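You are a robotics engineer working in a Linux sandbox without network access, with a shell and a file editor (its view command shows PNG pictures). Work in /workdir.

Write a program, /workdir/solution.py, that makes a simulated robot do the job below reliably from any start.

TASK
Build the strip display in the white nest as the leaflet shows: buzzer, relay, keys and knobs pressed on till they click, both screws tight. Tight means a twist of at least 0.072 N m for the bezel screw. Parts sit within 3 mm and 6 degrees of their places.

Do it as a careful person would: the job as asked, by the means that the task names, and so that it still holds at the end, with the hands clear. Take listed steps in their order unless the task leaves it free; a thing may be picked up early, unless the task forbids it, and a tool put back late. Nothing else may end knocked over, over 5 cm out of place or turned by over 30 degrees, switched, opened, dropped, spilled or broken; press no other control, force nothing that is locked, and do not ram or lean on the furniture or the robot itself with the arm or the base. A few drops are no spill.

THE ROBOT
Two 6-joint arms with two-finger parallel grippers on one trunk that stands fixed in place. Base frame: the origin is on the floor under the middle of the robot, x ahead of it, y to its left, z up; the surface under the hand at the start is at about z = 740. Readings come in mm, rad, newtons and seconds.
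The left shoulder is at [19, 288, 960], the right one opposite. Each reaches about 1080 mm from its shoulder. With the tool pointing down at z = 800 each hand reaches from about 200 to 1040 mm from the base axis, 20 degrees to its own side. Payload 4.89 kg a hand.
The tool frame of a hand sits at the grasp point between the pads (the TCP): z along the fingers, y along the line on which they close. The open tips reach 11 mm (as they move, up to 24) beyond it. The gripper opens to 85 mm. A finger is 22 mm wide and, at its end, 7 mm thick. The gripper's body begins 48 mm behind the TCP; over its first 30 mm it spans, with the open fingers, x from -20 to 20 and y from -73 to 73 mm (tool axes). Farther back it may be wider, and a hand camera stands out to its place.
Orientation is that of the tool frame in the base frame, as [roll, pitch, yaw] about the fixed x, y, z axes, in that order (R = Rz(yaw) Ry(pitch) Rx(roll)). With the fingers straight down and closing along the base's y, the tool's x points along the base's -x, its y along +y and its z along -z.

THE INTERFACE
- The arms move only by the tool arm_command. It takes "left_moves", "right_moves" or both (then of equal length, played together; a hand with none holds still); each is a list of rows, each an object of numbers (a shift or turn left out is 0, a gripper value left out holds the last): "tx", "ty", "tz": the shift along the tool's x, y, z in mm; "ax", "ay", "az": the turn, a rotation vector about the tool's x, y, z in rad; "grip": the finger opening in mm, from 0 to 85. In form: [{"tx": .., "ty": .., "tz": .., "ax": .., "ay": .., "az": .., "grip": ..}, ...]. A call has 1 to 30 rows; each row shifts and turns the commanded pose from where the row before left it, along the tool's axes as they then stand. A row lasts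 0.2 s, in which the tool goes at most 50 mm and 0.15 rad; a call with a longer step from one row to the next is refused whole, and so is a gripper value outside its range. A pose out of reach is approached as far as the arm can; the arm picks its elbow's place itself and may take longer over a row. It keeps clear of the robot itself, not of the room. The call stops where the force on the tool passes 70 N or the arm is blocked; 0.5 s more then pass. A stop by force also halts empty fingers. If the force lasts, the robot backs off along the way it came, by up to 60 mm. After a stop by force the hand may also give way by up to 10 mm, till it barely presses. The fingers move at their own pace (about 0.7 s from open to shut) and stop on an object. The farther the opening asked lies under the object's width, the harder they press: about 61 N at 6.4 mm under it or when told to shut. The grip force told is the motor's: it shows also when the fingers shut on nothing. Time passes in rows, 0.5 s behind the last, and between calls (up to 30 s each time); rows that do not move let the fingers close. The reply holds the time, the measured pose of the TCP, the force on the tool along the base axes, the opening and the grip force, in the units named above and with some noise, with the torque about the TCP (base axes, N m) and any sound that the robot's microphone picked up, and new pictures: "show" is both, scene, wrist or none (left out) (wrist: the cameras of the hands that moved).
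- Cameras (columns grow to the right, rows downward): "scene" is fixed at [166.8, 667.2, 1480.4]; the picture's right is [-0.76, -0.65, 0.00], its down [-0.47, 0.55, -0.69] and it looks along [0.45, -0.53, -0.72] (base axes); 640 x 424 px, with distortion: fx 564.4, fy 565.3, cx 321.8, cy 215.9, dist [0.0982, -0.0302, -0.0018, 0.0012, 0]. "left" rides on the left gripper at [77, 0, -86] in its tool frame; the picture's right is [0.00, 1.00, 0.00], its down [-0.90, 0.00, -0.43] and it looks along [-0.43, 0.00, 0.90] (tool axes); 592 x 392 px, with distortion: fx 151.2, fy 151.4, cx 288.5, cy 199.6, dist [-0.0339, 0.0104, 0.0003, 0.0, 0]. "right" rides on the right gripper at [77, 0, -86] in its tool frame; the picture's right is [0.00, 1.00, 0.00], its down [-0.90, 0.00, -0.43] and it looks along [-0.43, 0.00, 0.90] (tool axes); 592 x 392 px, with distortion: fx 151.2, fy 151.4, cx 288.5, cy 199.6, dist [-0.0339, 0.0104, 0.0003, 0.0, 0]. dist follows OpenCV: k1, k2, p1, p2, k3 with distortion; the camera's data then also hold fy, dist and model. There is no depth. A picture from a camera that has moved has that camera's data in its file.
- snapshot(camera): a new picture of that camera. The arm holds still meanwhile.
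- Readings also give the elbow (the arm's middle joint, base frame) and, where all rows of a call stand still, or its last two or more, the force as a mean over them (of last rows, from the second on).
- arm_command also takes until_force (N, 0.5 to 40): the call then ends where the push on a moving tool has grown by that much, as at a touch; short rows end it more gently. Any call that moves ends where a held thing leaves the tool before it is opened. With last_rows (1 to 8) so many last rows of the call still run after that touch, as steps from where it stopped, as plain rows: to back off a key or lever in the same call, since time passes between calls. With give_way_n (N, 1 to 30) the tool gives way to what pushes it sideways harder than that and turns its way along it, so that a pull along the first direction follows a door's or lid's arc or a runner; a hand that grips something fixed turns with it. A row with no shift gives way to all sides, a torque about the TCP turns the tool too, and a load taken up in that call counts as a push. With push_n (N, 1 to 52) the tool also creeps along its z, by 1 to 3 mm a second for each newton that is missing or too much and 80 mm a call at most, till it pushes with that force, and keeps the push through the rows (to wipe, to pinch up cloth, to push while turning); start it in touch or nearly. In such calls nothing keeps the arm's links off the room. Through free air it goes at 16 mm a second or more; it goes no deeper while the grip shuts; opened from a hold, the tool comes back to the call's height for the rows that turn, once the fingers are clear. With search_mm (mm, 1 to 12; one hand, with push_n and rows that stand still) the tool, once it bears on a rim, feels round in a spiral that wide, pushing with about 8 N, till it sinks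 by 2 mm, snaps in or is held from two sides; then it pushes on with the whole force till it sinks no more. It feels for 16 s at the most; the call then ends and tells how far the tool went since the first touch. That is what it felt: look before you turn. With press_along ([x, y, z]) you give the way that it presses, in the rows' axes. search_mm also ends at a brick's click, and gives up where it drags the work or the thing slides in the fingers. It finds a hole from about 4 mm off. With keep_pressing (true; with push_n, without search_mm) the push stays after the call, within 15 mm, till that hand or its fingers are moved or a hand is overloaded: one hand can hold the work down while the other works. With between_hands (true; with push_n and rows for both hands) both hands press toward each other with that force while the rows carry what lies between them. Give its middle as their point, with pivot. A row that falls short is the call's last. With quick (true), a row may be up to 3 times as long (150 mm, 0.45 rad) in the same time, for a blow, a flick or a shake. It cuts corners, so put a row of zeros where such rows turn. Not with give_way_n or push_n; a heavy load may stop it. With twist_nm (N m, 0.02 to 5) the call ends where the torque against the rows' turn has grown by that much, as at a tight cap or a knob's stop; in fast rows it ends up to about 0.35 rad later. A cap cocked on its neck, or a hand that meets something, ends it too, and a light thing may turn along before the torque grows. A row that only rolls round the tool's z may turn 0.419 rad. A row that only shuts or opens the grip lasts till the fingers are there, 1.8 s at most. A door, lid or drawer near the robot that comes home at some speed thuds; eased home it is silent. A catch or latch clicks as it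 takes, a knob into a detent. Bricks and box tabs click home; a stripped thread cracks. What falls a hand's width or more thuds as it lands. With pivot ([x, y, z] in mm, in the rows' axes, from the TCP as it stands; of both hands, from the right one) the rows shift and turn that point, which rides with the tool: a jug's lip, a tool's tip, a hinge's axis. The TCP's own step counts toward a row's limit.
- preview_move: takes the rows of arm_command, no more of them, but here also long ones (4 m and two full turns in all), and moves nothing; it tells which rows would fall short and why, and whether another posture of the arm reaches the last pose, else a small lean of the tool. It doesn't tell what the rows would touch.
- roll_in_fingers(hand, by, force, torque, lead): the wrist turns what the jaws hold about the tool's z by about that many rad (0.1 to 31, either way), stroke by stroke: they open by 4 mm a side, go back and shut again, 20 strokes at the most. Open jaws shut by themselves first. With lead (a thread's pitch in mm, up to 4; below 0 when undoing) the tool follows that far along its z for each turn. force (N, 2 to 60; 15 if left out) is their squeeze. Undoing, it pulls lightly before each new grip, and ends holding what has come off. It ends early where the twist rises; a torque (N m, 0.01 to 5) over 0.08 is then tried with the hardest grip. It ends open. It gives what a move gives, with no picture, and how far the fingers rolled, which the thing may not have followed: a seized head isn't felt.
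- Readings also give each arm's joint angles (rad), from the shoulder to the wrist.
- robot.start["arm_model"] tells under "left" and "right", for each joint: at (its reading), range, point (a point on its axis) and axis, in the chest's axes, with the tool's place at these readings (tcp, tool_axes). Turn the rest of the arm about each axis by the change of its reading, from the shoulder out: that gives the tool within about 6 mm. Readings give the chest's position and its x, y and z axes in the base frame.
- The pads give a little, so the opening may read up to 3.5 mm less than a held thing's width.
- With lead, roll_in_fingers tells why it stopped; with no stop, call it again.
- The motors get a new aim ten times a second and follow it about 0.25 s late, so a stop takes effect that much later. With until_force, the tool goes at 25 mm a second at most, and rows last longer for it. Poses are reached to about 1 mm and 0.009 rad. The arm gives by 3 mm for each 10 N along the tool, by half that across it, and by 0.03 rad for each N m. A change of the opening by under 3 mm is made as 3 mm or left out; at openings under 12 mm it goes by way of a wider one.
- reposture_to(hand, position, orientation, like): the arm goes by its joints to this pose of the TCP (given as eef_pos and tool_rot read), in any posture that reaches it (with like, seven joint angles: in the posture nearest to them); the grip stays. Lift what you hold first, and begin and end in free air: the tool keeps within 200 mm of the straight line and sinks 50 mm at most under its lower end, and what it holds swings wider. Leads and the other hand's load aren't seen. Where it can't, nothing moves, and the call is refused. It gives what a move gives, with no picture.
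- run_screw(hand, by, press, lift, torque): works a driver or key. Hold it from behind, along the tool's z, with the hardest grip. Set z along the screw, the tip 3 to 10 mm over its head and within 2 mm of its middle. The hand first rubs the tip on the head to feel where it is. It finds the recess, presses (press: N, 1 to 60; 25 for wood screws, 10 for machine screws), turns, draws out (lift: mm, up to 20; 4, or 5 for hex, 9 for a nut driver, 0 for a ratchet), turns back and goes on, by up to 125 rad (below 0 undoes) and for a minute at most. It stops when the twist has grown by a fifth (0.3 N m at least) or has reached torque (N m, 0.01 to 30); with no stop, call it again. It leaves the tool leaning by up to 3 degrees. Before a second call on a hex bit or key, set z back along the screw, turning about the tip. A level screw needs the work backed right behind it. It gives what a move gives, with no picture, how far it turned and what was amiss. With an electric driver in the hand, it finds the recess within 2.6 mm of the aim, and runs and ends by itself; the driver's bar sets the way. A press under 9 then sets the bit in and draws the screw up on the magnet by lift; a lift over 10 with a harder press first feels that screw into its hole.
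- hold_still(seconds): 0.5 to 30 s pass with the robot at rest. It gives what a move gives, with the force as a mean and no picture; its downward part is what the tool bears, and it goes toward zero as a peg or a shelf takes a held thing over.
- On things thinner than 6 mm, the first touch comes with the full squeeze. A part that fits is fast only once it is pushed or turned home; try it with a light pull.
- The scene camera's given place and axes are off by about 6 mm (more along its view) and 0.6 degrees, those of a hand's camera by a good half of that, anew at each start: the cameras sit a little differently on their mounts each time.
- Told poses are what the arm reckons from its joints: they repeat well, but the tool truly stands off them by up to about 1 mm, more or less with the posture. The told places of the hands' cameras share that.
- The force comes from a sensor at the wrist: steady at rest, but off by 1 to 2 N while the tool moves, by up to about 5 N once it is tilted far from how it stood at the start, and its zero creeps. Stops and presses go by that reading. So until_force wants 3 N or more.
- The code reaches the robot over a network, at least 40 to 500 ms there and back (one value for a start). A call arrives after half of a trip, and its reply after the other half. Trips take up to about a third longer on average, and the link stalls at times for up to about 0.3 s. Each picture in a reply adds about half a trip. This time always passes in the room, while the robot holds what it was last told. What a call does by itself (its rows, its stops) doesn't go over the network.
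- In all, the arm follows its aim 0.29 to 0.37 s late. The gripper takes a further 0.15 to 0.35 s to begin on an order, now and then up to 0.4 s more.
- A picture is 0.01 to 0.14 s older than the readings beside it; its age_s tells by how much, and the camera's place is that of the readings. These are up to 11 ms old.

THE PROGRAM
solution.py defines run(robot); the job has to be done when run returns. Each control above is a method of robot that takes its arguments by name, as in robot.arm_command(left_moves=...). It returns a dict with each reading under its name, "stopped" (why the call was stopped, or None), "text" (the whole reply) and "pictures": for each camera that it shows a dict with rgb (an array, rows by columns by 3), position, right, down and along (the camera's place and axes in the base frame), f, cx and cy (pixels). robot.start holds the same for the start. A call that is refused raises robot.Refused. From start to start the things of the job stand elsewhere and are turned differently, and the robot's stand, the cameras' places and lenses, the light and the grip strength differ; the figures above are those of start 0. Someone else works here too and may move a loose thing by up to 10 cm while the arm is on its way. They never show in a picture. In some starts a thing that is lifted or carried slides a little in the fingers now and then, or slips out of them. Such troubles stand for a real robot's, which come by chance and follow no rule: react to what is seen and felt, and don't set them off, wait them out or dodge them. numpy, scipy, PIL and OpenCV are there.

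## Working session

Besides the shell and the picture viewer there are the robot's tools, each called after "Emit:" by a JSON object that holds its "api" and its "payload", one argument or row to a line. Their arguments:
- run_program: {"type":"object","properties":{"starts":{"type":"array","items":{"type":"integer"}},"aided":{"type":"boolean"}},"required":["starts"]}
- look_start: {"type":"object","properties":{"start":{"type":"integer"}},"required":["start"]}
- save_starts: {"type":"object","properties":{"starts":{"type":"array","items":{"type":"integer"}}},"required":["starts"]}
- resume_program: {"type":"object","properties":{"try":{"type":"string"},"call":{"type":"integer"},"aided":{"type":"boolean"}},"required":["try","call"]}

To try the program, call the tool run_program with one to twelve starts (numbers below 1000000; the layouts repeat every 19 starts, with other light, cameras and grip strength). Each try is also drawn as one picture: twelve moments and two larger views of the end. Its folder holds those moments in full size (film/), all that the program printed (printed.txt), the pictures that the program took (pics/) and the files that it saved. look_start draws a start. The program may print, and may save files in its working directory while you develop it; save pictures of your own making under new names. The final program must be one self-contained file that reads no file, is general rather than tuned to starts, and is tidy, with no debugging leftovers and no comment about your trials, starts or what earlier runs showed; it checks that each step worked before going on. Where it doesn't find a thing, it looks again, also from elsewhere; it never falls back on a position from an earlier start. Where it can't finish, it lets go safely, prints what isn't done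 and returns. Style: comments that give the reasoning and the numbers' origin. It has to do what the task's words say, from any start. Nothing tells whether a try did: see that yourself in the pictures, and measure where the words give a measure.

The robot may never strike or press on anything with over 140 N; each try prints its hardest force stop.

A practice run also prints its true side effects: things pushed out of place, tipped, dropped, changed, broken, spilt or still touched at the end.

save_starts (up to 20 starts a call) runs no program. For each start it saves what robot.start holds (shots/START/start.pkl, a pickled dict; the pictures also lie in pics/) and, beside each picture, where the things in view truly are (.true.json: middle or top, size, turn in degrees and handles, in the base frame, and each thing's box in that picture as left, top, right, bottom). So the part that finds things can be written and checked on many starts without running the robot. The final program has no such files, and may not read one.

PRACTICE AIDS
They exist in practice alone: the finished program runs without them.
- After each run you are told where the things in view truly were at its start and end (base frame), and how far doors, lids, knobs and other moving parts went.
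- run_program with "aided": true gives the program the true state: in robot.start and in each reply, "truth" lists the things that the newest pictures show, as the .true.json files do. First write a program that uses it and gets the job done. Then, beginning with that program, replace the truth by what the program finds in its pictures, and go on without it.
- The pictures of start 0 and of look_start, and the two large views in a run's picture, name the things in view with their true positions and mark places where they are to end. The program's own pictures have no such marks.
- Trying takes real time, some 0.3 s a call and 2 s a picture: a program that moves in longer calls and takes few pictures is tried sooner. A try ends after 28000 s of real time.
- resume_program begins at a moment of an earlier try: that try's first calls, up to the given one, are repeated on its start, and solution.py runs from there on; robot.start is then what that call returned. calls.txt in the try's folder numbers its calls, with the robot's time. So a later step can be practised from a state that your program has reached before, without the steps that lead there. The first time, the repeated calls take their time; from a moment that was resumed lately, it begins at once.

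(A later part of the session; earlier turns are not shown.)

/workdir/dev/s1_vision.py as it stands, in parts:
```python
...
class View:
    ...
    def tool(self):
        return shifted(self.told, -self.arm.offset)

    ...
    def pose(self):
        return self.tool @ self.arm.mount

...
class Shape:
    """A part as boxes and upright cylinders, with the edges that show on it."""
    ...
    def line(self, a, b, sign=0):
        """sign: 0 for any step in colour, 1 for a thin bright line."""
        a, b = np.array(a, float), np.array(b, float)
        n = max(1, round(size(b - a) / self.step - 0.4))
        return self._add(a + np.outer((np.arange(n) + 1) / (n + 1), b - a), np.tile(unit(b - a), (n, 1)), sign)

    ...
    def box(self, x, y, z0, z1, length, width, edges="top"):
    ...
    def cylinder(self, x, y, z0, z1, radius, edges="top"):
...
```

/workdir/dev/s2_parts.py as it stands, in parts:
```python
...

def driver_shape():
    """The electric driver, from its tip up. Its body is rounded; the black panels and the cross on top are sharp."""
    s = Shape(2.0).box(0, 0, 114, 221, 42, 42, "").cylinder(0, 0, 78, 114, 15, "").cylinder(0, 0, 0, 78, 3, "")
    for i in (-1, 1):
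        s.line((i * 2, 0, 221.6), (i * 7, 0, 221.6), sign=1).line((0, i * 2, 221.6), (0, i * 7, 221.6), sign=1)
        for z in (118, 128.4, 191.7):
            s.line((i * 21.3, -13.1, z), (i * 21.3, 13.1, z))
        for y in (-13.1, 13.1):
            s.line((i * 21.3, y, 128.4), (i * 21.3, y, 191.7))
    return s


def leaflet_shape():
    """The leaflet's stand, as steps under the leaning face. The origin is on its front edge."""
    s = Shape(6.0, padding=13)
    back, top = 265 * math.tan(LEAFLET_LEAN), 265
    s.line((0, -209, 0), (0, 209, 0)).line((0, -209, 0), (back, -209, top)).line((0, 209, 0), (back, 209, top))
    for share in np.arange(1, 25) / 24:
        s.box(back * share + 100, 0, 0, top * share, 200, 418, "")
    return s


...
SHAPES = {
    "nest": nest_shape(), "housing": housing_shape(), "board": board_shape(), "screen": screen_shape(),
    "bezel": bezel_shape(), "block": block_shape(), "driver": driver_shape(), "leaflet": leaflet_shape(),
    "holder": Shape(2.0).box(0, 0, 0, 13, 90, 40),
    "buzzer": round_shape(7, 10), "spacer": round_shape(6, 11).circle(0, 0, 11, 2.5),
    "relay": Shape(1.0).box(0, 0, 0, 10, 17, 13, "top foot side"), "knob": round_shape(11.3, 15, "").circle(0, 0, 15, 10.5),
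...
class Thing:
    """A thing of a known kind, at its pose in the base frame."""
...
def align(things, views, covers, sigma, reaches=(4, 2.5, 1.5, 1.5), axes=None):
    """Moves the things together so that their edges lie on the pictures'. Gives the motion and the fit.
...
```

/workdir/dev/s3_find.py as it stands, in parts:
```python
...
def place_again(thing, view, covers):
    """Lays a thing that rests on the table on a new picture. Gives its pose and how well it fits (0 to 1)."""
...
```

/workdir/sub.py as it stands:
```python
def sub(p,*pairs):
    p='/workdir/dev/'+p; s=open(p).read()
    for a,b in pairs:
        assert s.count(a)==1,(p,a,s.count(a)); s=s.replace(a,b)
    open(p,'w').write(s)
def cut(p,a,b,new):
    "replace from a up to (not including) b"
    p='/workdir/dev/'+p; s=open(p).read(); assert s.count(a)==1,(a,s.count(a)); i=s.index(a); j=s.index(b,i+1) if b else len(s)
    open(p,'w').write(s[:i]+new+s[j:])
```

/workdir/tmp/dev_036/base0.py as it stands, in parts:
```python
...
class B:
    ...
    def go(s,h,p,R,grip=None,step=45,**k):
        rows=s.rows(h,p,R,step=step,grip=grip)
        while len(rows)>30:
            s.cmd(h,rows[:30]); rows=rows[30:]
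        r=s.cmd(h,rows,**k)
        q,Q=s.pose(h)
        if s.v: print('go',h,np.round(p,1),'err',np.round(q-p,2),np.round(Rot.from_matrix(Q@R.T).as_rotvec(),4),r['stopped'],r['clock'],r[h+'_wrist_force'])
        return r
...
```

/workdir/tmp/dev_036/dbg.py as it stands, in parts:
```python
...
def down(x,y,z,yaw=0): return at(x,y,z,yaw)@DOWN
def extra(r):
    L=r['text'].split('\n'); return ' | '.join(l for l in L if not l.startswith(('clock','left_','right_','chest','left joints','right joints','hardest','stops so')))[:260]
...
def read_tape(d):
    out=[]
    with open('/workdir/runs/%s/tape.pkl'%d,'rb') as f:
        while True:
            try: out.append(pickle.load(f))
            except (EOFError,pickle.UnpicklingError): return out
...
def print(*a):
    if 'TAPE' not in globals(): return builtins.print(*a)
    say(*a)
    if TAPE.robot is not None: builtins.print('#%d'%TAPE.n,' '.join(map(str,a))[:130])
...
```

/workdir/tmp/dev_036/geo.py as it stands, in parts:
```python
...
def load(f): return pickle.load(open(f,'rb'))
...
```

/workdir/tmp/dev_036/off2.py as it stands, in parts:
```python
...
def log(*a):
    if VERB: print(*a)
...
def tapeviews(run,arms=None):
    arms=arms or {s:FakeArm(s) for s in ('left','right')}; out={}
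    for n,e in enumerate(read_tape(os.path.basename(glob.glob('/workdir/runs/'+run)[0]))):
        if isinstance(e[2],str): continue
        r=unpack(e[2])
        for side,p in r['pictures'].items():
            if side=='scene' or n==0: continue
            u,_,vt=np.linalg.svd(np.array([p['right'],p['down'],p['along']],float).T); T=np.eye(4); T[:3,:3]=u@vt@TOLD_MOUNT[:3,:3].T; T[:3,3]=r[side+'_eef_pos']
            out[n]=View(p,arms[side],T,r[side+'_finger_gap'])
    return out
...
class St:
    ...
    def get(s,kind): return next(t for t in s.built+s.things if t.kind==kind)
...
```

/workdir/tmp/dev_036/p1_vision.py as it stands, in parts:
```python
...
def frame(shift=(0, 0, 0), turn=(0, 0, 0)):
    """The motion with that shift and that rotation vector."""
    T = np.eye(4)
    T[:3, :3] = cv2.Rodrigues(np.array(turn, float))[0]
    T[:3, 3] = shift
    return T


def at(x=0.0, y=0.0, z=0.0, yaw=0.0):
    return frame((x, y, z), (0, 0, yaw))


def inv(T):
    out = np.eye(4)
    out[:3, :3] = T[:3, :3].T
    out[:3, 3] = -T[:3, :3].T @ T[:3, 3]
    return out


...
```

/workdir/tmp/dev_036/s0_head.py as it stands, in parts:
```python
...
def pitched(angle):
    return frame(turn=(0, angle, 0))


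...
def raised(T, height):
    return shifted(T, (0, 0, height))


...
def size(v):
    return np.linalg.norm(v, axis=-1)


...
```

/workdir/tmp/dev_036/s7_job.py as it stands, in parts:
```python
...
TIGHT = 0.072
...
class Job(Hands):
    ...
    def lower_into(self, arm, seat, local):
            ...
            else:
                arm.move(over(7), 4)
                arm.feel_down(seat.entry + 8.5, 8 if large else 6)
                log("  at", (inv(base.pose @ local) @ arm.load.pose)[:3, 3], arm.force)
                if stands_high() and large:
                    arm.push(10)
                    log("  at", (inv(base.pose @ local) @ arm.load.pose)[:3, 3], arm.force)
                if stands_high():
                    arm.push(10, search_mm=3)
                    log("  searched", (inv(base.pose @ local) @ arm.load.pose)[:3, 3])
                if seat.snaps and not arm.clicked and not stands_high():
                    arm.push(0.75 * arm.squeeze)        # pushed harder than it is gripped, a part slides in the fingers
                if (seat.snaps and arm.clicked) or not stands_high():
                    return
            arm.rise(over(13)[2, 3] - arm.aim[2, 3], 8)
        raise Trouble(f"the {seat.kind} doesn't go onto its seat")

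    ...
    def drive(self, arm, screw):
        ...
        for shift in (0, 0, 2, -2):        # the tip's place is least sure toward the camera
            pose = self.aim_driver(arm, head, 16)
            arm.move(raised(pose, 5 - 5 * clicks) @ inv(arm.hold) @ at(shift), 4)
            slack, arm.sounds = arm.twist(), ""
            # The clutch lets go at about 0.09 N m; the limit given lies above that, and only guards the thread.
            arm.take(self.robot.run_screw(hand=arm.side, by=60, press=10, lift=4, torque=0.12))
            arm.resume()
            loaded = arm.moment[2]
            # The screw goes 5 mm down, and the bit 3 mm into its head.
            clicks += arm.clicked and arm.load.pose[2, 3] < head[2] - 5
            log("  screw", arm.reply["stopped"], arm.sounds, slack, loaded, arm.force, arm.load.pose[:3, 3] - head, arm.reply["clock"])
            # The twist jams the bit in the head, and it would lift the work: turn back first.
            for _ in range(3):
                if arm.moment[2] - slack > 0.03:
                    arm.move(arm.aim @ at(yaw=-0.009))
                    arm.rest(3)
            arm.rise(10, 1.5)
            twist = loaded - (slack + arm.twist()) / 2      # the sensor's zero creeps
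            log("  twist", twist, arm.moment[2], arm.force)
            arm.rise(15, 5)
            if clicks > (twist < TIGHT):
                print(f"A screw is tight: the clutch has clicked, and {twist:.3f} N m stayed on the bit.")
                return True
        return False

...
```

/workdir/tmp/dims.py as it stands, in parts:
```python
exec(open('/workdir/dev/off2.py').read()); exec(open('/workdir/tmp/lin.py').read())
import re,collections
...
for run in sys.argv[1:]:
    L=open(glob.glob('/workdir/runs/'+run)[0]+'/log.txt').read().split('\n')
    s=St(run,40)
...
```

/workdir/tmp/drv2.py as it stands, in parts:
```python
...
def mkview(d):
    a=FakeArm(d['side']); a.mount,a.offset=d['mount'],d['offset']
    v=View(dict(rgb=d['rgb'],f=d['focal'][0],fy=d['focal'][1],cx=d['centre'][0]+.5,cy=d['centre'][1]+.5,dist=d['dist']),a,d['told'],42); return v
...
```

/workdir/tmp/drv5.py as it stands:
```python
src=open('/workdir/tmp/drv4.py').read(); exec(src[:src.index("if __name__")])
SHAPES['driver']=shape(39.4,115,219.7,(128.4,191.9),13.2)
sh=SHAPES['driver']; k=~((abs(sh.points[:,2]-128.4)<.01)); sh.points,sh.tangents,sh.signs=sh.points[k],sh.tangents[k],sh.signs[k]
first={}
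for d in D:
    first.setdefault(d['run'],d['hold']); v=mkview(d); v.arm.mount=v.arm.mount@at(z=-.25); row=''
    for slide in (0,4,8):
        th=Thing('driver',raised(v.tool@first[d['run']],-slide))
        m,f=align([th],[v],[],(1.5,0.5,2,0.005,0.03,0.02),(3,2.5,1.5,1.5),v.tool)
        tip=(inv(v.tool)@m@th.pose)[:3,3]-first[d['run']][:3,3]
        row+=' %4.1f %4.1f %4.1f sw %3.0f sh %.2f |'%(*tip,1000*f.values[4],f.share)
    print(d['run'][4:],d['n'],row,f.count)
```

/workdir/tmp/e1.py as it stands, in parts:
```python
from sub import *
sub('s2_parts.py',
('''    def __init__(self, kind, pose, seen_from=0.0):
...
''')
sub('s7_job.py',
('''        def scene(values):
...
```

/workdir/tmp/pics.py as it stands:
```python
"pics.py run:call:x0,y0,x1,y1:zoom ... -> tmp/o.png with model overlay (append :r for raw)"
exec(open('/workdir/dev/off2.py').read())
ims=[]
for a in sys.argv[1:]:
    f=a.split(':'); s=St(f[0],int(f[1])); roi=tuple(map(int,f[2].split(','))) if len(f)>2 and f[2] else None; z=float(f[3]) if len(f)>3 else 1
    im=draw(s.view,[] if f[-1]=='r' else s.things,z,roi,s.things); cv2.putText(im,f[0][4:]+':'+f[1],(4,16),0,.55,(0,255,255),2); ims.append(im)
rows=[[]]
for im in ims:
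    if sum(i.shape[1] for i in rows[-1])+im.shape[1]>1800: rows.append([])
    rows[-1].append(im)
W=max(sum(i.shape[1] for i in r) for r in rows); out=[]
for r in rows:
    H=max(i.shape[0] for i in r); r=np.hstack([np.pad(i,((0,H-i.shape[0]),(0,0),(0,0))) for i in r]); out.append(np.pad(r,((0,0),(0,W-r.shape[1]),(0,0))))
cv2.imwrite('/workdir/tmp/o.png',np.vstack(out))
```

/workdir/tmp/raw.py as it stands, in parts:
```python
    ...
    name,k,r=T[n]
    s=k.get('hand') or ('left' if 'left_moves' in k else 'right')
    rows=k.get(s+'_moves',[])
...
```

```bash
cd /workdir; sed -i '1s/src.index/src.rindex/' tmp/drv5.py; python3 tmp/drv5.py
```

```text
start1 329   0.6 -0.9 -0.6 sw  -2 sh 0.98 |  0.6 -0.8 -0.5 sw  -2 sh 0.98 | -2.2 -0.7  3.8 sw -17 sh 0.78 | 254
start1 338   0.5 -1.0 -0.5 sw  -3 sh 0.98 |  0.5 -1.0 -0.5 sw  -3 sh 0.98 | -2.1 -0.8  3.4 sw -17 sh 0.76 | 255
start1 347   0.9 -0.9 -0.6 sw  -1 sh 0.96 |  1.0 -0.8 -0.4 sw  -1 sh 0.95 |  0.2 -0.9  0.2 sw  -5 sh 0.76 | 254
start6 335  -1.0 -1.3  0.0 sw  -6 sh 0.96 | -1.0 -1.3  0.1 sw  -6 sh 0.97 | -6.2 -1.5  7.1 sw -33 sh 0.84 | 249
start6 344  -0.8 -1.1  0.3 sw  -3 sh 0.96 | -0.8 -1.1  0.3 sw  -3 sh 0.96 | -7.2 -1.2  8.2 sw -37 sh 0.80 | 257
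start6 353  -1.4 -0.7  0.3 sw  -6 sh 0.93 | -1.4 -0.7  0.3 sw  -6 sh 0.93 | -5.7 -0.6  7.8 sw -29 sh 0.75 | 255
start6 360  -2.2 -0.8  0.3 sw -12 sh 0.93 | -2.2 -0.8  0.3 sw -12 sh 0.93 | -5.2 -0.6  7.1 sw -27 sh 0.75 | 250
start21 329   0.7 -1.6 -0.5 sw   4 sh 0.96 |  0.7 -1.6 -0.5 sw   4 sh 0.96 | -2.8 -1.1  8.4 sw -15 sh 0.79 | 244
start21 349   0.7 -1.4 -0.7 sw   3 sh 0.96 |  0.7 -1.4 -0.6 sw   3 sh 0.96 | -2.8 -0.9  8.4 sw -15 sh 0.79 | 244
start21 369   0.9 -1.4 -0.5 sw   4 sh 0.99 |  1.0 -1.4 -0.4 sw   5 sh 0.99 | -1.0 -1.5  3.1 sw  -6 sh 0.79 | 251
start21 391   0.8 -1.2 -0.5 sw   4 sh 0.95 |  0.8 -1.2 -0.6 sw   4 sh 0.94 | -1.8 -1.7  5.2 sw -10 sh 0.80 | 246
start26 303  -1.5 -1.8 -0.4 sw  -8 sh 0.97 | -1.5 -1.8 -0.3 sw  -8 sh 0.97 | -5.7 -1.9  6.7 sw -30 sh 0.79 | 251
start26 323  -1.6 -1.3 -0.3 sw  -8 sh 0.97 | -1.5 -1.3 -0.3 sw  -8 sh 0.96 | -5.4 -1.6  6.5 sw -29 sh 0.78 | 251
start26 345  -0.7 -1.2 -0.4 sw  -5 sh 0.98 | -0.7 -1.2 -0.3 sw  -5 sh 0.98 | -6.6 -0.8  8.7 sw -35 sh 0.78 | 244
start26 367  -1.4 -0.9 -0.4 sw  -9 sh 0.94 | -1.4 -0.9 -0.4 sw  -8 sh 0.94 | -6.7 -0.9  8.7 sw -35 sh 0.77 | 244
start28 305   1.0 -0.7 -0.1 sw   4 sh 0.98 |  1.1 -0.8 -0.1 sw   5 sh 0.97 | -1.2 -1.2  2.5 sw  -9 sh 0.84 | 245
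start28 325   1.2 -0.2 -0.0 sw   5 sh 0.97 |  1.1 -0.2 -0.0 sw   4 sh 0.97 | -1.1 -0.5  2.4 sw  -9 sh 0.83 | 248
start28 345   1.1  0.2 -0.2 sw   4 sh 0.95 |  1.1  0.2 -0.2 sw   4 sh 0.95 | -3.0 -0.2  5.3 sw -19 sh 0.76 | 250
start28 367   1.1  0.0 -0.4 sw   3 sh 0.93 |  1.1  0.0 -0.4 sw   3 sh 0.93 | -2.0 -0.1  7.3 sw -13 sh 0.73 | 249
start28 387   1.0  0.1 -0.3 sw   3 sh 0.93 |  1.0  0.1 -0.3 sw   3 sh 0.94 | -2.7 -0.2  6.6 sw -17 sh 0.75 | 249
start28 407   1.2  0.2 -0.2 sw   5 sh 0.92 |  1.2  0.2 -0.2 sw   5 sh 0.92 | -1.2  0.0  2.8 sw  -8 sh 0.77 | 244
start30 320   1.3 -1.2 -0.3 sw   8 sh 0.97 |  1.3 -1.2 -0.3 sw   8 sh 0.97 | -1.2 -1.3  2.7 sw  -6 sh 0.78 | 241
start30 335   1.7 -1.1 -0.2 sw  10 sh 0.95 |  1.8 -0.9 -0.2 sw  11 sh 0.96 | -1.8 -1.4  5.2 sw  -9 sh 0.78 | 243
start30 350   1.2 -1.1 -0.3 sw   7 sh 0.96 |  1.2 -1.1 -0.3 sw   7 sh 0.96 | -0.5 -1.0  2.5 sw  -2 sh 0.76 | 242
start33 309  -1.0 -2.1  0.2 sw  -5 sh 0.97 | -1.0 -2.1  0.2 sw  -5 sh 0.97 | -2.9 -2.6  2.9 sw -16 sh 0.78 | 243
start33 324  -1.9 -1.7  0.2 sw -10 sh 0.97 | -1.7 -1.7  0.4 sw -10 sh 0.97 | -5.6 -1.6  7.6 sw -29 sh 0.78 | 244
start33 339  -1.6 -1.2  0.3 sw  -9 sh 0.92 | -1.6 -1.2  0.4 sw  -8 sh 0.93 | -4.3 -1.2  6.1 sw -23 sh 0.76 | 242
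start33 354  -1.2 -1.2  0.5 sw  -6 sh 0.95 | -1.2 -1.2  0.5 sw  -6 sh 0.94 | -1.2 -1.2  0.4 sw  -6 sh 0.94 | 239
start42 348  -0.8 -0.3 -0.2 sw  -1 sh 0.97 | -0.8 -0.3 -0.2 sw  -1 sh 0.97 | -3.3 -0.4  3.4 sw -15 sh 0.79 | 229
start42 363  -0.4 -0.6 -0.3 sw  -0 sh 0.92 | -0.4 -0.6 -0.2 sw   0 sh 0.92 | -4.2 -0.3  5.9 sw -21 sh 0.72 | 246
start42 380  -0.7 -0.1 -0.1 sw  -1 sh 0.95 | -0.7 -0.1 -0.1 sw  -1 sh 0.95 | -3.4 -0.1  3.3 sw -16 sh 0.78 | 231
start43 310   0.1  0.1 -0.1 sw   0 sh 0.95 |  0.1  0.1 -0.1 sw   0 sh 0.95 | -2.9  0.3  4.1 sw -16 sh 0.76 | 248
start43 325  -0.1  0.1 -0.0 sw  -1 sh 0.95 | -0.1  0.1 -0.0 sw  -2 sh 0.94 | -2.3  0.3  3.6 sw -13 sh 0.77 | 248
start43 340  -0.2  0.2 -0.1 sw  -3 sh 0.94 | -0.2  0.2 -0.1 sw  -3 sh 0.94 | -2.4  0.6  3.5 sw -14 sh 0.77 | 248
start43 355  -0.5  0.4 -0.2 sw  -5 sh 0.92 | -0.5  0.4 -0.2 sw  -5 sh 0.92 | -2.5  0.6  3.5 sw -15 sh 0.75 | 247
start34 353   0.1 -0.4  2.5 sw  -2 sh 0.96 |  0.1 -0.4  2.5 sw  -2 sh 0.96 |  0.1 -0.4  2.5 sw  -2 sh 0.96 | 245
start34 368   0.0 -0.6  2.5 sw  -2 sh 0.97 |  0.0 -0.6  2.5 sw  -2 sh 0.97 | -1.1 -0.5  5.1 sw  -8 sh 0.78 | 250
start34 383   0.1 -0.8  2.8 sw  -1 sh 0.95 |  0.1 -0.8  2.8 sw  -1 sh 0.95 |  0.1 -0.8  2.9 sw  -1 sh 0.96 | 241
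start35 317   0.6 -1.5 -0.5 sw   3 sh 0.96 |  0.6 -1.5 -0.5 sw   3 sh 0.96 | -2.6 -1.5  4.0 sw -14 sh 0.80 | 245
start35 332   0.4 -1.0 -0.1 sw   1 sh 0.95 |  0.4 -1.0 -0.1 sw   1 sh 0.95 | -2.1 -1.2  6.3 sw -11 sh 0.79 | 247
start35 347   0.6 -0.7 -0.0 sw   2 sh 0.92 |  0.6 -0.8 -0.0 sw   2 sh 0.92 | -3.3 -0.9  6.0 sw -18 sh 0.76 | 249
start36 356  -0.5 -1.9 -0.8 sw  -7 sh 0.99 | -0.5 -1.9 -0.8 sw  -6 sh 0.99 | -3.7 -1.9  4.1 sw -23 sh 0.77 | 249
start36 371  -0.2 -1.5 -0.6 sw  -4 sh 0.98 | -0.2 -1.4 -0.7 sw  -5 sh 0.97 | -1.7 -1.4  1.7 sw -13 sh 0.83 | 248
start36 386  -0.3 -1.1 -0.9 sw  -5 sh 0.97 | -0.3 -1.1 -0.9 sw  -5 sh 0.97 | -1.5 -1.1  1.6 sw -11 sh 0.81 | 249
start36 401  -0.2 -0.7 -0.9 sw  -5 sh 0.96 | -0.2 -0.7 -0.9 sw  -5 sh 0.96 | -0.2 -0.7 -0.9 sw  -5 sh 0.96 | 237
start37 347  -1.1 -1.5 -0.1 sw  -5 sh 0.96 | -1.0 -1.5 -0.1 sw  -5 sh 0.96 | -4.7 -1.8  8.4 sw -24 sh 0.77 | 263
start37 362   1.2  0.1  4.5 sw   8 sh 0.93 |  1.2  0.1  4.5 sw   8 sh 0.94 |  1.2  0.1  4.5 sw   8 sh 0.94 | 242
start37 375   1.0 -0.0  4.4 sw   7 sh 0.92 |  1.3 -0.0  4.5 sw   9 sh 0.90 |  1.3 -0.0  4.5 sw   8 sh 0.90 | 263
start37 388   0.7 -0.4  4.6 sw   5 sh 0.89 |  1.3 -0.4  4.5 sw   8 sh 0.89 |  1.2 -0.5  4.5 sw   8 sh 0.89 | 262
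start37 401   1.0 -0.3  4.6 sw   7 sh 0.90 |  1.3 -0.3  4.6 sw   9 sh 0.90 |  1.3 -0.3  4.6 sw   9 sh 0.90 | 255
start37 414   0.2 -0.1  4.6 sw   3 sh 0.94 |  0.2 -0.0  4.6 sw   3 sh 0.94 |  0.2 -0.1  4.6 sw   3 sh 0.92 | 263
start37 427   3.4  1.7  0.4 sw  19 sh 0.94 |  3.4  1.6  0.4 sw  20 sh 0.94 |  1.2  1.8  3.8 sw   7 sh 0.76 | 245
start37 442   2.9  1.5  0.4 sw  17 sh 0.95 |  3.0  1.5  0.5 sw  17 sh 0.95 | -2.2  1.0  7.2 sw -11 sh 0.81 | 243
start37 459   2.7  1.3  0.3 sw  15 sh 0.92 |  2.8  1.3  0.3 sw  15 sh 0.92 | -0.7  0.6  6.7 sw  -3 sh 0.72 | 243
start38 296  -0.0 -0.8 -0.1 sw  -0 sh 0.97 | -0.0 -0.8 -0.1 sw  -0 sh 0.97 | -3.3 -0.5  8.3 sw -17 sh 0.81 | 244
start38 311   0.8 -1.2 -0.1 sw   3 sh 0.94 |  0.8 -1.2 -0.1 sw   3 sh 0.94 | -2.3 -1.1  6.0 sw -13 sh 0.81 | 244
start38 326   0.5 -0.9 -0.1 sw   2 sh 0.95 |  0.5 -1.0 -0.1 sw   2 sh 0.94 | -2.8 -1.3  6.0 sw -16 sh 0.79 | 249
start38 341   0.4 -0.7 -0.1 sw   2 sh 0.93 |  0.4 -0.7 -0.1 sw   2 sh 0.94 | -3.2 -1.0  5.6 sw -17 sh 0.80 | 250
start60 339   0.4 -1.1 -0.2 sw  -0 sh 0.99 |  0.4 -1.1 -0.1 sw  -0 sh 0.98 |  0.2 -1.3  0.2 sw  -1 sh 0.91 | 228
start60 354   1.1 -0.7 -0.1 sw   4 sh 0.97 |  1.1 -0.7 -0.0 sw   4 sh 0.97 |  1.2 -0.6  0.2 sw   5 sh 0.98 | 218
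start60 369   0.7 -0.8 -0.1 sw   2 sh 0.94 |  0.7 -0.8 -0.1 sw   2 sh 0.94 |  0.7 -0.8 -0.0 sw   2 sh 0.94 | 218
start70 384   0.1 -1.8 -0.3 sw  -1 sh 0.97 |  0.0 -1.8 -0.3 sw  -2 sh 0.97 | -3.4 -1.8  7.3 sw -20 sh 0.76 | 263
start70 399   0.2 -1.6 -0.4 sw  -1 sh 0.93 |  0.2 -1.6 -0.4 sw  -1 sh 0.93 | -2.0 -1.4  7.0 sw -13 sh 0.70 | 261
start70 416  -0.1 -1.4 -0.4 sw  -3 sh 0.92 | -0.1 -1.4 -0.4 sw  -3 sh 0.92 | -3.7 -1.1  4.4 sw -22 sh 0.78 | 250
```

```bash
cd /workdir; cat > tmp/drv6.py <<'E'
src=open('/workdir/tmp/drv5.py').read(); exec(src[:src.rindex("first={}")])
import re
O=[];N=[]
for d,e in zip(D,D[1:]):
    if d['run']!=e['run'] or not d['res'] or 'no recess' in d['res'][0] or (d['run']=='036_start37' and d['n']==414): continue
    off=np.array(re.findall(r'\[(.*?)\]',d['res'][0])[-1].split(),float)
    v=mkview(d); v.arm.mount=v.arm.mount@at(z=-.25)
    th=Thing('driver',v.tool@d['hold']); m,f=align([th],[v],[],(1.5,0.5,2,0.005,0.03,0.02),(3,2.5,1.5,1.5),v.tool)
    new=(inv(v.tool)@m@th.pose)[:3,3]; old=off@v.tool[:3,:3]
    O.append(old); N.append(old+new-e['hold'][:3,3]); print(d['run'][4:],d['n'],np.round(O[-1],1),np.round(N[-1],1))
for X in (O,N): print(np.mean(X,0),np.std(X,0))
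E
python3 tmp/drv6.py
```

```text
start1 329 [-0.1  0.8 10. ] [-0.2  0.7  8.6]
start1 338 [-0.4  0.7  9.8] [-0.6  0.4  8.5]
start6 335 [-2.3  0.3 12.1] [-1.1 -0.2  9. ]
start6 344 [-1.   0.  12.8] [-1.1 -0.6  9.3]
start21 329 [-1.   0.6  9.2] [-0.3  0.   8.3]
start21 349 [-0.7 -0.3  9.2] [-0.3 -0.4  8.1]
start21 369 [0.1 0.1 9.3] [ 0.3 -0.3  8.2]
start26 303 [-1.6  0.9 12.1] [-1.5  0.1  8.4]
start26 323 [-1.7  0.2 11.9] [-0.7 -0.2  8.4]
start26 345 [-0.7  0.3 12.6] [-2.8  0.1  8.1]
start28 305 [ 0.2 -0.3  8.9] [ 0.9 -0.6  8.4]
start28 325 [ 0.4 -0.6  9. ] [ 1.1 -0.7  8.7]
start28 345 [-0.2 -1.   9.2] [ 0.4 -0.9  8.8]
start28 367 [-0.2  0.2  9.1] [-0.1  0.1  8.4]
start28 387 [-0.1  0.5  9.3] [0.1 0.3 8.8]
start30 320 [0.2 0.6 9. ] [1.  0.3 8.9]
start30 335 [0.7 1.2 9.7] [1.1 1.2 9.4]
start33 309 [-2.  -0.8 11.4] [-0.1 -1.3  9. ]
start33 324 [-1.4 -1.7 12.4] [-1.  -1.8  9.3]
start33 339 [-2.  -0.1 12.8] [-2.5  0.1  9. ]
start42 348 [-1.7  0.  10.6] [ 0.6 -0.2  8.9]
start42 363 [-1.2  0.1 11.8] [-0.3 -0.3  8.5]
start43 310 [-0.5  0.4 11.6] [-0.2  0.1  8.7]
start43 325 [-0.8  0.2 11.8] [-0.7  0.4  8.8]
start43 340 [-0.6  0.1 12.2] [-0.4 -0.1  9. ]
start34 353 [ 0.  -1.1  9.3] [ 0.  -0.9  8.8]
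start34 368 [ 0.6 -1.   9.3] [ 0.3 -0.9  8.6]
start35 317 [-0.7  0.2  9.2] [-0.  -0.2  8.4]
start35 332 [-0.   0.6  9.9] [-1.   0.6  8.7]
start36 356 [-1.5 -0.7  9.2] [-1.  -1.6  8.5]
start36 371 [-1.6 -0.2  8.9] [-1.2 -0.7  8.1]
start36 386 [-1.2 -0.4  9.4] [-1.2 -0.8  8.3]
start37 347 [-0.9 -0.6 11.5] [ 0.  -1.3  8.7]
start37 427 [-1.3 -1.1 12.7] [-0.4 -0.3  9. ]
start37 442 [-0.7  0.3 12.8] [-0.5  0.6  9.1]
start38 296 [-0.6  0.3  9.5] [0.  0.1 9.1]
start38 311 [-0.4  1.4 10. ] [0.  1.  8.9]
start38 326 [-0.4  1.1  9.9] [-0.6  0.9  8.9]
start60 339 [-2.2  0.1  9.9] [-0.7 -0.1  9. ]
start60 354 [-0.3  0.1 10.5] [-5.6  0.   7.8]
start70 384 [-1.7 -0.2  9.3] [-0.3 -0.8  9. ]
start70 399 [-0.6 -0.5  9.5] [-0.3 -0.7  8.7]
[-0.77  0.02 10.44] [0.77 0.66 1.36]
[-0.5  -0.21  8.69] [1.13 0.67 0.36]
```

```bash
cd /workdir; cat > tmp/drv7.py <<'E'
src=open('/workdir/tmp/drv5.py').read(); exec(src[:src.rindex("first={}")])
rng=np.random.default_rng(0)
first={}; res={}
cfgs=[((1.5,0.5,2,0.005,0.03,0.02),(3,2.5,1.5,1.5)),((1.5,0.5,2,0.005,0.015,0.02),(3,2.5,1.5,1.5)),((1,0.5,2,0.005,0.01,0.02),(3,2,1.5,1.5)),((1,0.5,2,0.005,0.02,0.02),(2,2,1.5,1.5))]
for d in D:
    first.setdefault(d['run'],d['hold']); v=mkview(d); v.arm.mount=v.arm.mount@at(z=-.25)
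    for c,(sig,reach) in enumerate(cfgs):
        r=[]
        for dx,sw in ((0,0),(-.5,-.008),(.5,.008),(0,.016),(0,-.016)):
            best=None
            for slide in (0,4):
                pads=v.tool@at(z=18)
                th=Thing('driver',raised(pads@at(dx)@pitched(sw)@inv(pads)@v.tool@first[d['run']],-slide))
                m,f=align([th],[v],[],sig,reach,v.tool)
                if best is None or f.share>best[1]+.012: best=((inv(v.tool)@m@th.pose)[0,3]-first[d['run']][0,3],f.share)
                if best[1]>.9: break
            r.append(best[0])
        res.setdefault(c,[]).append(r)
for c,r in res.items():
    r=np.array(r); dev=r-np.median(r,1)[:,None]; print(cfgs[c],'>1.5:',(abs(dev)>1.5).sum(0),'rms',np.round(np.sqrt((dev**2).mean(0)),2),'of',len(r))
E
python3 tmp/drv7.py; rm -f tmp/o.png; python3 tmp/pics.py 036_start60:354:230,120,350,260:7:r 034_start26:345:230,120,350,260:7:r
```

```text
((1.5, 0.5, 2, 0.005, 0.03, 0.02), (3, 2.5, 1.5, 1.5)) >1.5: [0 2 0 0 2] rms [0.08 0.94 0.05 0.06 0.96] of 64
((1.5, 0.5, 2, 0.005, 0.015, 0.02), (3, 2.5, 1.5, 1.5)) >1.5: [0 3 0 0 2] rms [0.03 0.93 0.09 0.13 0.94] of 64
((1, 0.5, 2, 0.005, 0.01, 0.02), (3, 2, 1.5, 1.5)) >1.5: [0 2 0 0 2] rms [0.   0.84 0.16 0.23 0.91] of 64
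((1, 0.5, 2, 0.005, 0.02, 0.02), (2, 2, 1.5, 1.5)) >1.5: [0 2 0 0 2] rms [0.   0.93 0.1  0.11 0.92] of 64
```

View /workdir/tmp/o.png

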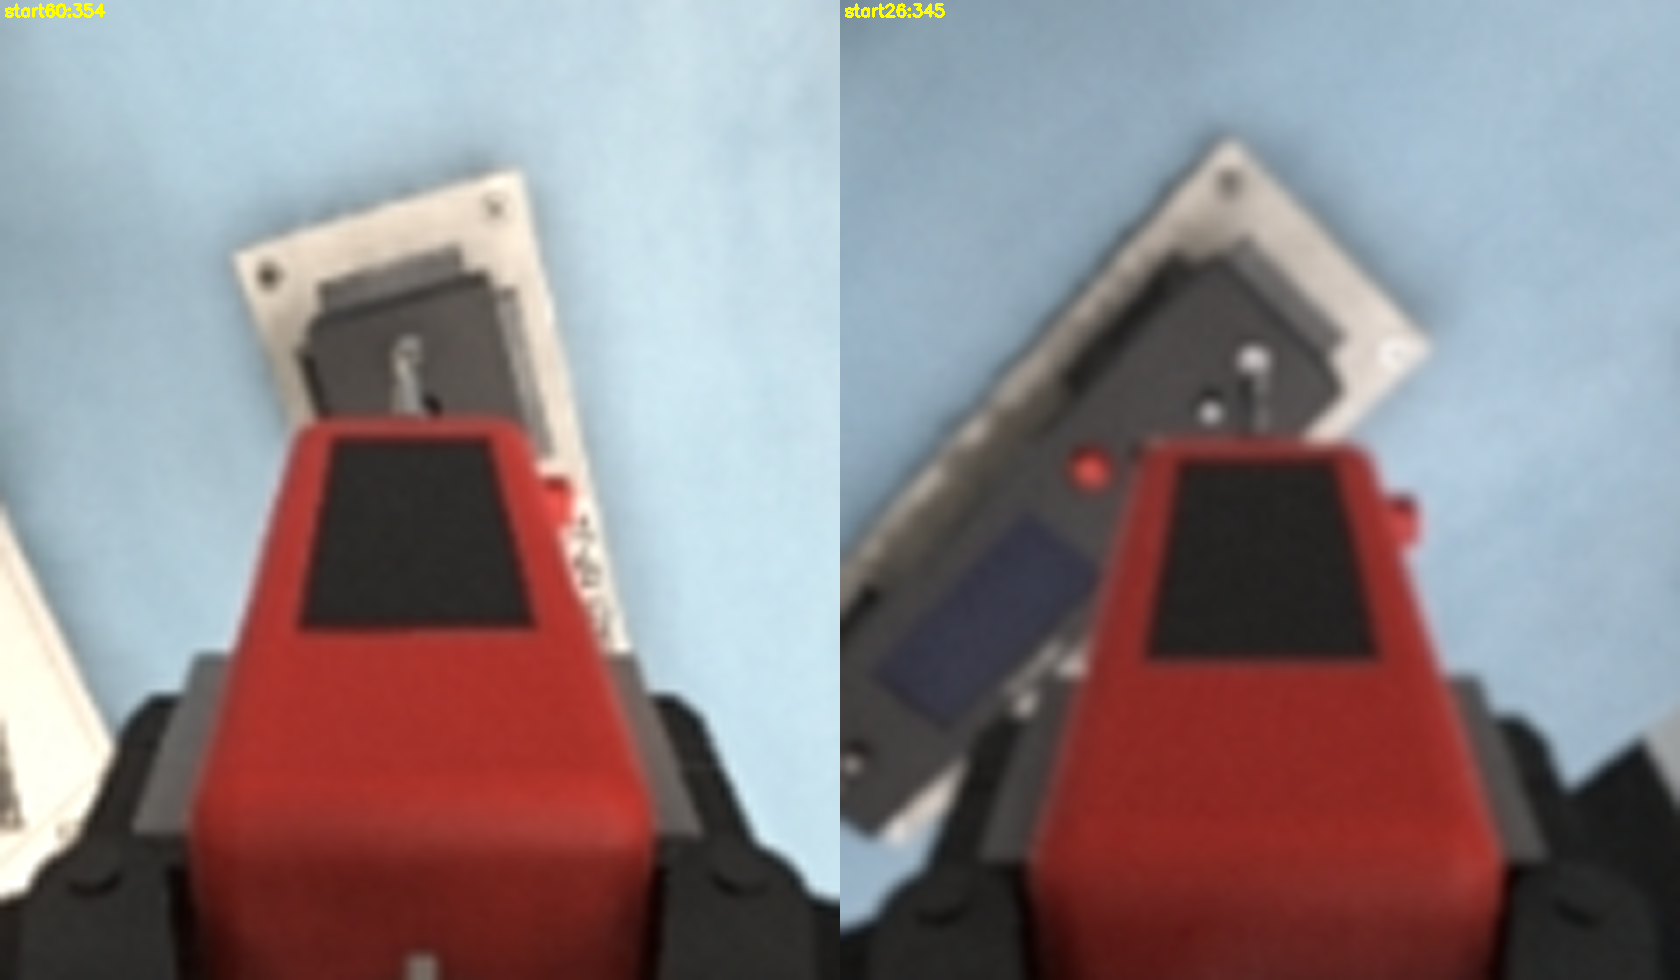

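```bash
cd /workdir; python3 - <<'E'
s=open('tmp/drv5.py').read()
s=s.replace("(128.4,191.9)","(127.2,191.9)").replace("sh=SHAPES['driver']; k=","#")
open('tmp/drv5.py','w').write(s)
s=open('tmp/drv7.py').read()
s=s.replace("(0,.016),(0,-.016))","(0,.016),(0,-.016),(0,.03),(0,-.03))")
open('tmp/drv7.py','w').write(s)
E
python3 tmp/drv7.py; python3 tmp/drv6.py | tail -48 | awk '{printf "%s | ", $0; if (NR%2==0) print ""}'
```

```text
((1.5, 0.5, 2, 0.005, 0.03, 0.02), (3, 2.5, 1.5, 1.5)) >1.5: [0 0 0 0 0 0 0] rms [0.01 0.03 0.04 0.04 0.04 0.07 0.07] of 64
((1.5, 0.5, 2, 0.005, 0.015, 0.02), (3, 2.5, 1.5, 1.5)) >1.5: [0 0 0 0 0 0 0] rms [0.   0.05 0.05 0.08 0.08 0.14 0.14] of 64
((1, 0.5, 2, 0.005, 0.01, 0.02), (3, 2, 1.5, 1.5)) >1.5: [0 0 0 0 0 0 0] rms [0.   0.11 0.11 0.17 0.17 0.31 0.31] of 64
((1, 0.5, 2, 0.005, 0.02, 0.02), (2, 2, 1.5, 1.5)) >1.5: [0 0 0 0 0 0 0] rms [0.   0.07 0.07 0.08 0.09 0.15 0.16] of 64
start1 329 [-0.1  0.8 10. ] [-0.4  0.7  8.6] | start1 338 [-0.4  0.7  9.8] [-0.6  0.4  8.5] | 
start6 335 [-2.3  0.3 12.1] [-1.1 -0.2  9. ] | start6 344 [-1.   0.  12.8] [-1.4 -0.6  9.3] | 
start21 329 [-1.   0.6  9.2] [-0.3  0.1  8.3] | start21 349 [-0.7 -0.3  9.2] [-0.4 -0.4  8.1] | 
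start21 369 [0.1 0.1 9.3] [ 0.1 -0.3  8.3] | start26 303 [-1.6  0.9 12.1] [-1.3  0.2  8.5] | 
start26 323 [-1.7  0.2 11.9] [-0.5 -0.2  8.5] | start26 345 [-0.7  0.3 12.6] [-0.7 -0.   8.3] | 
start28 305 [ 0.2 -0.3  8.9] [ 0.8 -0.6  8.4] | start28 325 [ 0.4 -0.6  9. ] [ 1.  -0.7  8.7] | 
start28 345 [-0.2 -1.   9.2] [ 0.3 -0.9  8.8] | start28 367 [-0.2  0.2  9.1] [-0.3  0.1  8.4] | 
start28 387 [-0.1  0.5  9.3] [-0.   0.3  8.8] | start30 320 [0.2 0.6 9. ] [0.6 0.3 8.9] | 
start30 335 [0.7 1.2 9.7] [0.7 1.1 9.4] | start33 309 [-2.  -0.8 11.4] [ 0.1 -1.3  9.1] | 
start33 324 [-1.4 -1.7 12.4] [-0.9 -1.8  9.3] | start33 339 [-2.  -0.1 12.8] [-2.3  0.1  9. ] | 
start42 348 [-1.7  0.  10.6] [ 0.7 -0.2  8.9] | start42 363 [-1.2  0.1 11.8] [-0.6 -0.2  8.5] | 
start43 310 [-0.5  0.4 11.6] [-0.3  0.1  8.7] | start43 325 [-0.8  0.2 11.8] [-0.7  0.4  8.8] | 
start43 340 [-0.6  0.1 12.2] [-0.3 -0.1  9. ] | start34 353 [ 0.  -1.1  9.3] [ 0.2 -0.9  8.8] | 
start34 368 [ 0.6 -1.   9.3] [ 0.4 -1.   8.6] | start35 317 [-0.7  0.2  9.2] [ 0.1 -0.2  8.5] | 
start35 332 [-0.   0.6  9.9] [-0.8  0.6  8.7] | start36 356 [-1.5 -0.7  9.2] [-1.1 -1.6  8.5] | 
start36 371 [-1.6 -0.2  8.9] [-1.1 -0.7  8.2] | start36 386 [-1.2 -0.4  9.4] [-1.2 -0.8  8.3] | 
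start37 347 [-0.9 -0.6 11.5] [-0.  -1.3  8.7] | start37 427 [-1.3 -1.1 12.7] [-1.  -0.3  8.9] | 
start37 442 [-0.7  0.3 12.8] [-0.8  0.6  9.1] | start38 296 [-0.6  0.3  9.5] [0.1 0.1 9.1] | 
start38 311 [-0.4  1.4 10. ] [-0.3  1.   8.9] | start38 326 [-0.4  1.1  9.9] [-0.8  0.9  8.9] | 
start60 339 [-2.2  0.1  9.9] [-0.7 -0.1  9. ] | start60 354 [-0.3  0.1 10.5] [-0.5  0.3  8.9] | 
start70 384 [-1.7 -0.2  9.3] [-0.3 -0.8  9. ] | start70 399 [-0.6 -0.5  9.5] [-0.3 -0.7  8.7] | 
[-0.77  0.02 10.44] [0.77 0.66 1.36] | [-0.38 -0.2   8.73] [0.67 0.67 0.31] | 
```

```bash
cd /workdir; python3 - <<'E'
from sub import *
cut('s2_parts.py','def driver_shape():','def leaflet_shape():','''def driver_shape():
    """The electric driver, from its tip up. The box that has its rounded body's outline is 1.3 mm smaller all round.

    It has a black panel on two sides and a cross on top."""
    s = Shape(2.0, padding=1.3).box(0, 0, 115, 219.7, 39.4, 39.4, "outline")
    s.cylinder(0, 0, 78, 115, 14, "").cylinder(0, 0, 0, 78, 3, "")
    for i in (-1, 1):
        s.line((i * 2, 0, 221.6), (i * 7, 0, 221.6), sign=1).line((0, i * 2, 221.6), (0, i * 7, 221.6), sign=1)
        for y, z in ((-13.2, 127.2), (13.2, 191.9)):
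            s.line((i * 21.3, -13.2, z), (i * 21.3, 13.2, z)).line((i * 21.3, y, 127.2), (i * 21.3, y, 191.9))
    return s


''')
sub('s7_job.py',("""            # The screw goes 5 mm down, and the bit 3 mm into its head.
            clicks += arm.clicked and arm.load.pose[2, 3] < head[2] - 5
""","""            # The bit goes 3.5 mm into the head, and the screw 5 mm down.
            clicks += arm.clicked and arm.load.pose[2, 3] < head[2] - 6
"""),
("            if clicks > (twist < TIGHT):\n","            if clicks >= (1 if twist >= TIGHT else 2):\n"))
E
sed -n '/def driver_shape/,/def leaflet_shape/p' dev/s2_parts.py | tail -5
cat > tmp/drv8.py <<'E'
exec(open('/workdir/dev/off2.py').read())
import re
for run in sys.argv[1:]:
    L=open(glob.glob('/workdir/runs/'+run)[0]+'/log.txt').read().split('\n')
    for l in L:
        m=re.match(r'#(\d+) +(take driver|driver \[)',l)
        if m:
            n=int(m[1]); s=St(run,n+1); v=s.views[n]; t=s.get('driver'); p,q=place_again(t,v,s.things); print(run,re.sub(' +',' ',l)[:50],'->',(p-t.pose)[:2,3],round(q,2))
    St.cache.clear()
E
python3 tmp/drv8.py 036_start34 036_start35 036_start37 036_start70 035_start42; python3 tc.py 036_start35 364 369 330; python3 tc.py 036_start70 276 279 330
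```

```text
            s.line((i * 21.3, -13.2, z), (i * 21.3, 13.2, z)).line((i * 21.3, y, 127.2), (i * 21.3, y, 191.9))
    return s


def leaflet_shape():
036_start34 #347 driver [ 607.41 -248.32 745. ] 0.987179487179 -> [-0.08  0.31] 0.97
036_start34 #348 take driver [-0.33 -0.48] 0.84 -> [-0.09  0.45] 0.89
036_start35 #311 driver [ 713.12 -250.64 745. ] 0.901639344262 -> [ 2.8  -0.15] 0.88
036_start35 #312 take driver [2.41 0.01] 0.84 -> [ 0.19 -0.34] 0.88
036_start37 #341 driver [ 781.79 -247.6 745. ] 0.8833333333333 -> [-0.02 -0.07] 0.94
036_start37 #342 take driver [0.22 0.14] 0.85 -> [0.13 0.23] 0.91
036_start37 #421 driver [ 785.49 -248.67 745. ] 0.723404255319 -> [-0.03  0.2 ] 0.76
036_start37 #422 take driver [0.03 0.13] 0.84 -> [-0.04 -0.06] 0.86
036_start70 #378 driver [ 544.52 -260.32 745. ] 0.90625 -> [3.07 0.46] 0.89
036_start70 #379 take driver [2.32 0.26] 0.93 -> [ 0.08 -0.09] 0.91
035_start42 #342 driver [ 740.06 -320.62 745. ] 0.88 -> [0.87 0.38] 0.87
035_start42 #343 take driver [0.3 0.08] 0.82 -> [-0.09  0.19] 0.94
364 924s r  5  {'push_n': 34.8} [635.7, 142.2, 813.3] gap 22.9 46.4 F [-2.2, 1.1, 32.9] heard: snap
365 924s r  5  {'until_force': 5} [635.7, 142.1, 813.2] gap 22.9 46.5 F [0.2, 0.0, 1.3] stopped in row 1 (right hand): the force on the tool changed by as much as was asked; the commanded pose now lies on the row's line, as far along as the tool got
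366 926s r  1 [32.6]  [635.9, 142.4, 811.9] gap 32.9 0.1 F [-0.2, 1.3, 0.3] 
367 929s r  13 [85.0]  [578.1, 125.5, 811.5] gap 85.1 0.0 F [0.4, 0.6, 0.0] 
368 934s r  21   [330.8, -699.5, 1100.7] gap 85.1 0.0 F [0.4, 1.2, 0.2] 
369 938s l  19   [691.9, 82.0, 825.5] gap 84.7 0.1 F [-0.8, -0.1, 0.1] 
276 752s l  15 [85.0]  [486.3, -31.0, 828.5] gap 85.0 0.1 F [0.0, 0.5, -0.3] 
277 754s l  4   [485.7, 78.7, 828.5] gap 85.0 0.0 F [0.1, 0.1, -0.5] 
278 760s l  24   [282.4, -364.1, 833.0] gap 85.0 0.0 F [1.6, -1.2, 1.5] left hand out of reach, approached as far as the arm can: row 23 (row 23: the arm would meet the other arm; short by 9.0 mm and 0.052 rad)
279 766s l  25   [330.8, 700.4, 1099.8] gap 85.0 0.1 F [0.2, 0.4, -0.1] 
```

```bash
cd /workdir; python3 - <<'E'
exec(open('/workdir/dev/off2.py').read())
T=read_tape('036_start35')
for n in (363,364,365,366,367):
    k,a,r=T[n]; rows=a.get('right_moves'); print(n,r['right_eef_pos'],r['right_tool_rot'],r['right_joint angles'],np.round([sum(x[c] for x in rows) for c in('tx','ty','tz','ax','ay','az')],3),r['stopped'] and r['stopped'][:60], extra(r)[:200])
print(np.round([[x[c] for c in('tx','ty','tz','ax','ay','az')] for x in T[367][1]['right_moves']],2))
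E
```

```text
363 [636.2, 142.3, 815.0] [3.14, 0.002, -1.316] [0.606, 0.916, 0.0, 1.08, 1.995, 1.569, -1.22] [ 0.04 -0.03 18.1   0.    0.    0.  ] None 
364 [635.7, 142.2, 813.3] [-3.131, 0.007, -1.316] [0.604, 0.913, 0.0, 1.098, 2.021, 1.567, -1.222] [0. 0. 0. 0. 0. 0.] None heard: snap
365 [635.7, 142.1, 813.2] [-3.131, 0.007, -1.316] [0.606, 0.911, 0.0, 1.1, 2.023, 1.567, -1.22] [-0.58 -1.   -5.99  0.    0.    0.  ] stopped in row 1 (right hand): the force on the tool changed stopped in row 1 (right hand): the force on the tool changed by as much as was asked; the commanded pose now lies on the row's line, as far along as the tool got
366 [635.9, 142.4, 811.9] [3.14, 0.003, -1.316] [0.604, 0.918, 0.0, 1.086, 2.004, 1.566, -1.222] [0. 0. 0. 0. 0. 0.] None 
367 [578.1, 125.5, 811.5] [3.133, 0.009, -0.398] [0.63, 0.805, 0.0, 1.302, 2.094, 1.567, -2.114] [-21.69  50.51 -15.54  -0.01   0.    -0.92] None 
[[ -0.13  -0.2  -18.75   0.     0.     0.  ]
 [ -0.13  -0.2  -18.75   0.     0.     0.  ]
 [  0.     0.     0.     0.     0.     0.  ]
 [ -0.05   8.17  -0.09  -0.     0.    -0.13]
 [ -1.11   8.09  -0.07  -0.     0.    -0.13]
 [ -2.16   7.88  -0.06  -0.     0.    -0.13]
 [ -3.17   7.53  -0.05  -0.     0.    -0.13]
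 [ -4.12   7.05  -0.04  -0.    -0.    -0.13]
 [ -5.01   6.45  -0.02  -0.    -0.    -0.13]
 [ -5.81   5.74  -0.01  -0.    -0.    -0.13]
 [  0.     0.     0.     0.     0.     0.  ]
 [  0.     0.    22.31   0.     0.     0.  ]
 [  0.     0.     0.     0.     0.     0.  ]]
```

```bash
cd /workdir; cat > tmp/quirk.py <<'E'
exec(open('/workdir/dev/off2.py').read())
import collections
cnt=collections.Counter()
for d in sorted(glob.glob('/workdir/runs/03[4-9]_start*')+glob.glob('/workdir/runs/0[4-9]*_start*')):
    if len(sys.argv)>1 and sys.argv[1] not in d: continue
    T=read_tape(os.path.basename(d))
    for n,(k,a,r) in enumerate(T):
        if 'push_n' not in a or isinstance(r,str) or 'search_mm' in a and r['stopped'] and 0: continue
        side='left' if 'left_moves' in a else 'right'
        def pose(r): return frame(r[side+'_eef_pos'],Rotation.from_euler('xyz',r[side+'_tool_rot']).as_rotvec())
        P=pose(r); m=n+1; desc=''
        while m<len(T) and m<n+5:
            k2,a2,r2=T[m]
            if isinstance(r2,str) or side+'_moves' not in a2 or 'push_n' in a2: break
            for x in a2[side+'_moves']: P=P@frame([x[c] for c in('tx','ty','tz')],[x[c] for c in('ax','ay','az')])
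            st=r2['stopped'] or ''
            desc+=' [%d rows%s%s F%.0f dz%.1f]'%(len(a2[side+'_moves']),' uf' if 'until_force' in a2 else '',' stop:'+st[11:17] if st else '',r2[side+'_wrist_force'][2],r2[side+'_eef_pos'][2]-T[m-1][2][side+'_eef_pos'][2])
            if st: P=pose(r2)
            elif r2[side+'_eef_pos'][2]-r[side+'_eef_pos'][2]>8 or size(np.subtract(r2[side+'_eef_pos'],r[side+'_eef_pos']))>20:
                miss=pose(r2)[:3,3]-P[:3,3]; cnt[round(a['push_n'],-1),'search' if 'search_mm' in a else '',abs(miss[2])>3]+=1
                if size(miss)>3: print(d[14:],n,round(a['push_n']),'S' if 'search_mm' in a else '',r[side+'_wrist_force'][2],np.round(miss,1),desc)
                break
            m+=1
print(sorted(cnt.items()))
E
python3 tmp/quirk.py
```

```text
034_start21 159 22  21.3 [-0.7  3.  -0.6]  [4 rows uf stop:row 3  F0 dz0.0] [1 rows F-0 dz-0.3] [14 rows F0 dz19.1]
034_start22 43 10  8.0 [-1.  -0.3 -4.3]  [4 rows uf F-2 dz1.6] [1 rows F-0 dz0.4] [12 rows F-0 dz51.9]
034_start26 89 50  50.7 [ -1.7   4.3 -24.3]  [4 rows uf stop:row 1  F5 dz0.4] [3 rows F3 dz0.0] [20 rows F-0 dz295.4]
034_start28 144 31  30.4 [-2.7 -0.9 -1.1]  [4 rows uf stop:row 2  F0 dz0.0] [1 rows F-0 dz0.0] [9 rows F0 dz25.9]
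034_start32 107 50  49.8 [ -1.2   1.8 -15.2]  [4 rows uf stop:row 1  F4 dz0.5] [3 rows F-1 dz0.9] [19 rows F-1 dz298.1]
035_start42 270 10 S 4.3 [0.1 0.7 4.1]  [1 rows stop:row 1  F6 dz3.4] [22 rows F0 dz287.0]
036_start35 364 35  32.9 [ -2.2  -2.5 -16.9]  [5 rows uf stop:row 1  F1 dz-0.1] [1 rows F0 dz-1.3] [13 rows F0 dz-0.4]
[((10, '', np.False_), 1), ((10, '', np.True_), 1), ((10, 'search', np.False_), 43), ((10, 'search', np.True_), 1), ((20.0, '', np.False_), 28), ((30, '', np.False_), 60), ((30.0, '', np.True_), 1), ((40.0, '', np.False_), 21), ((50, '', np.False_), 10), ((50, '', np.True_), 2)]
```

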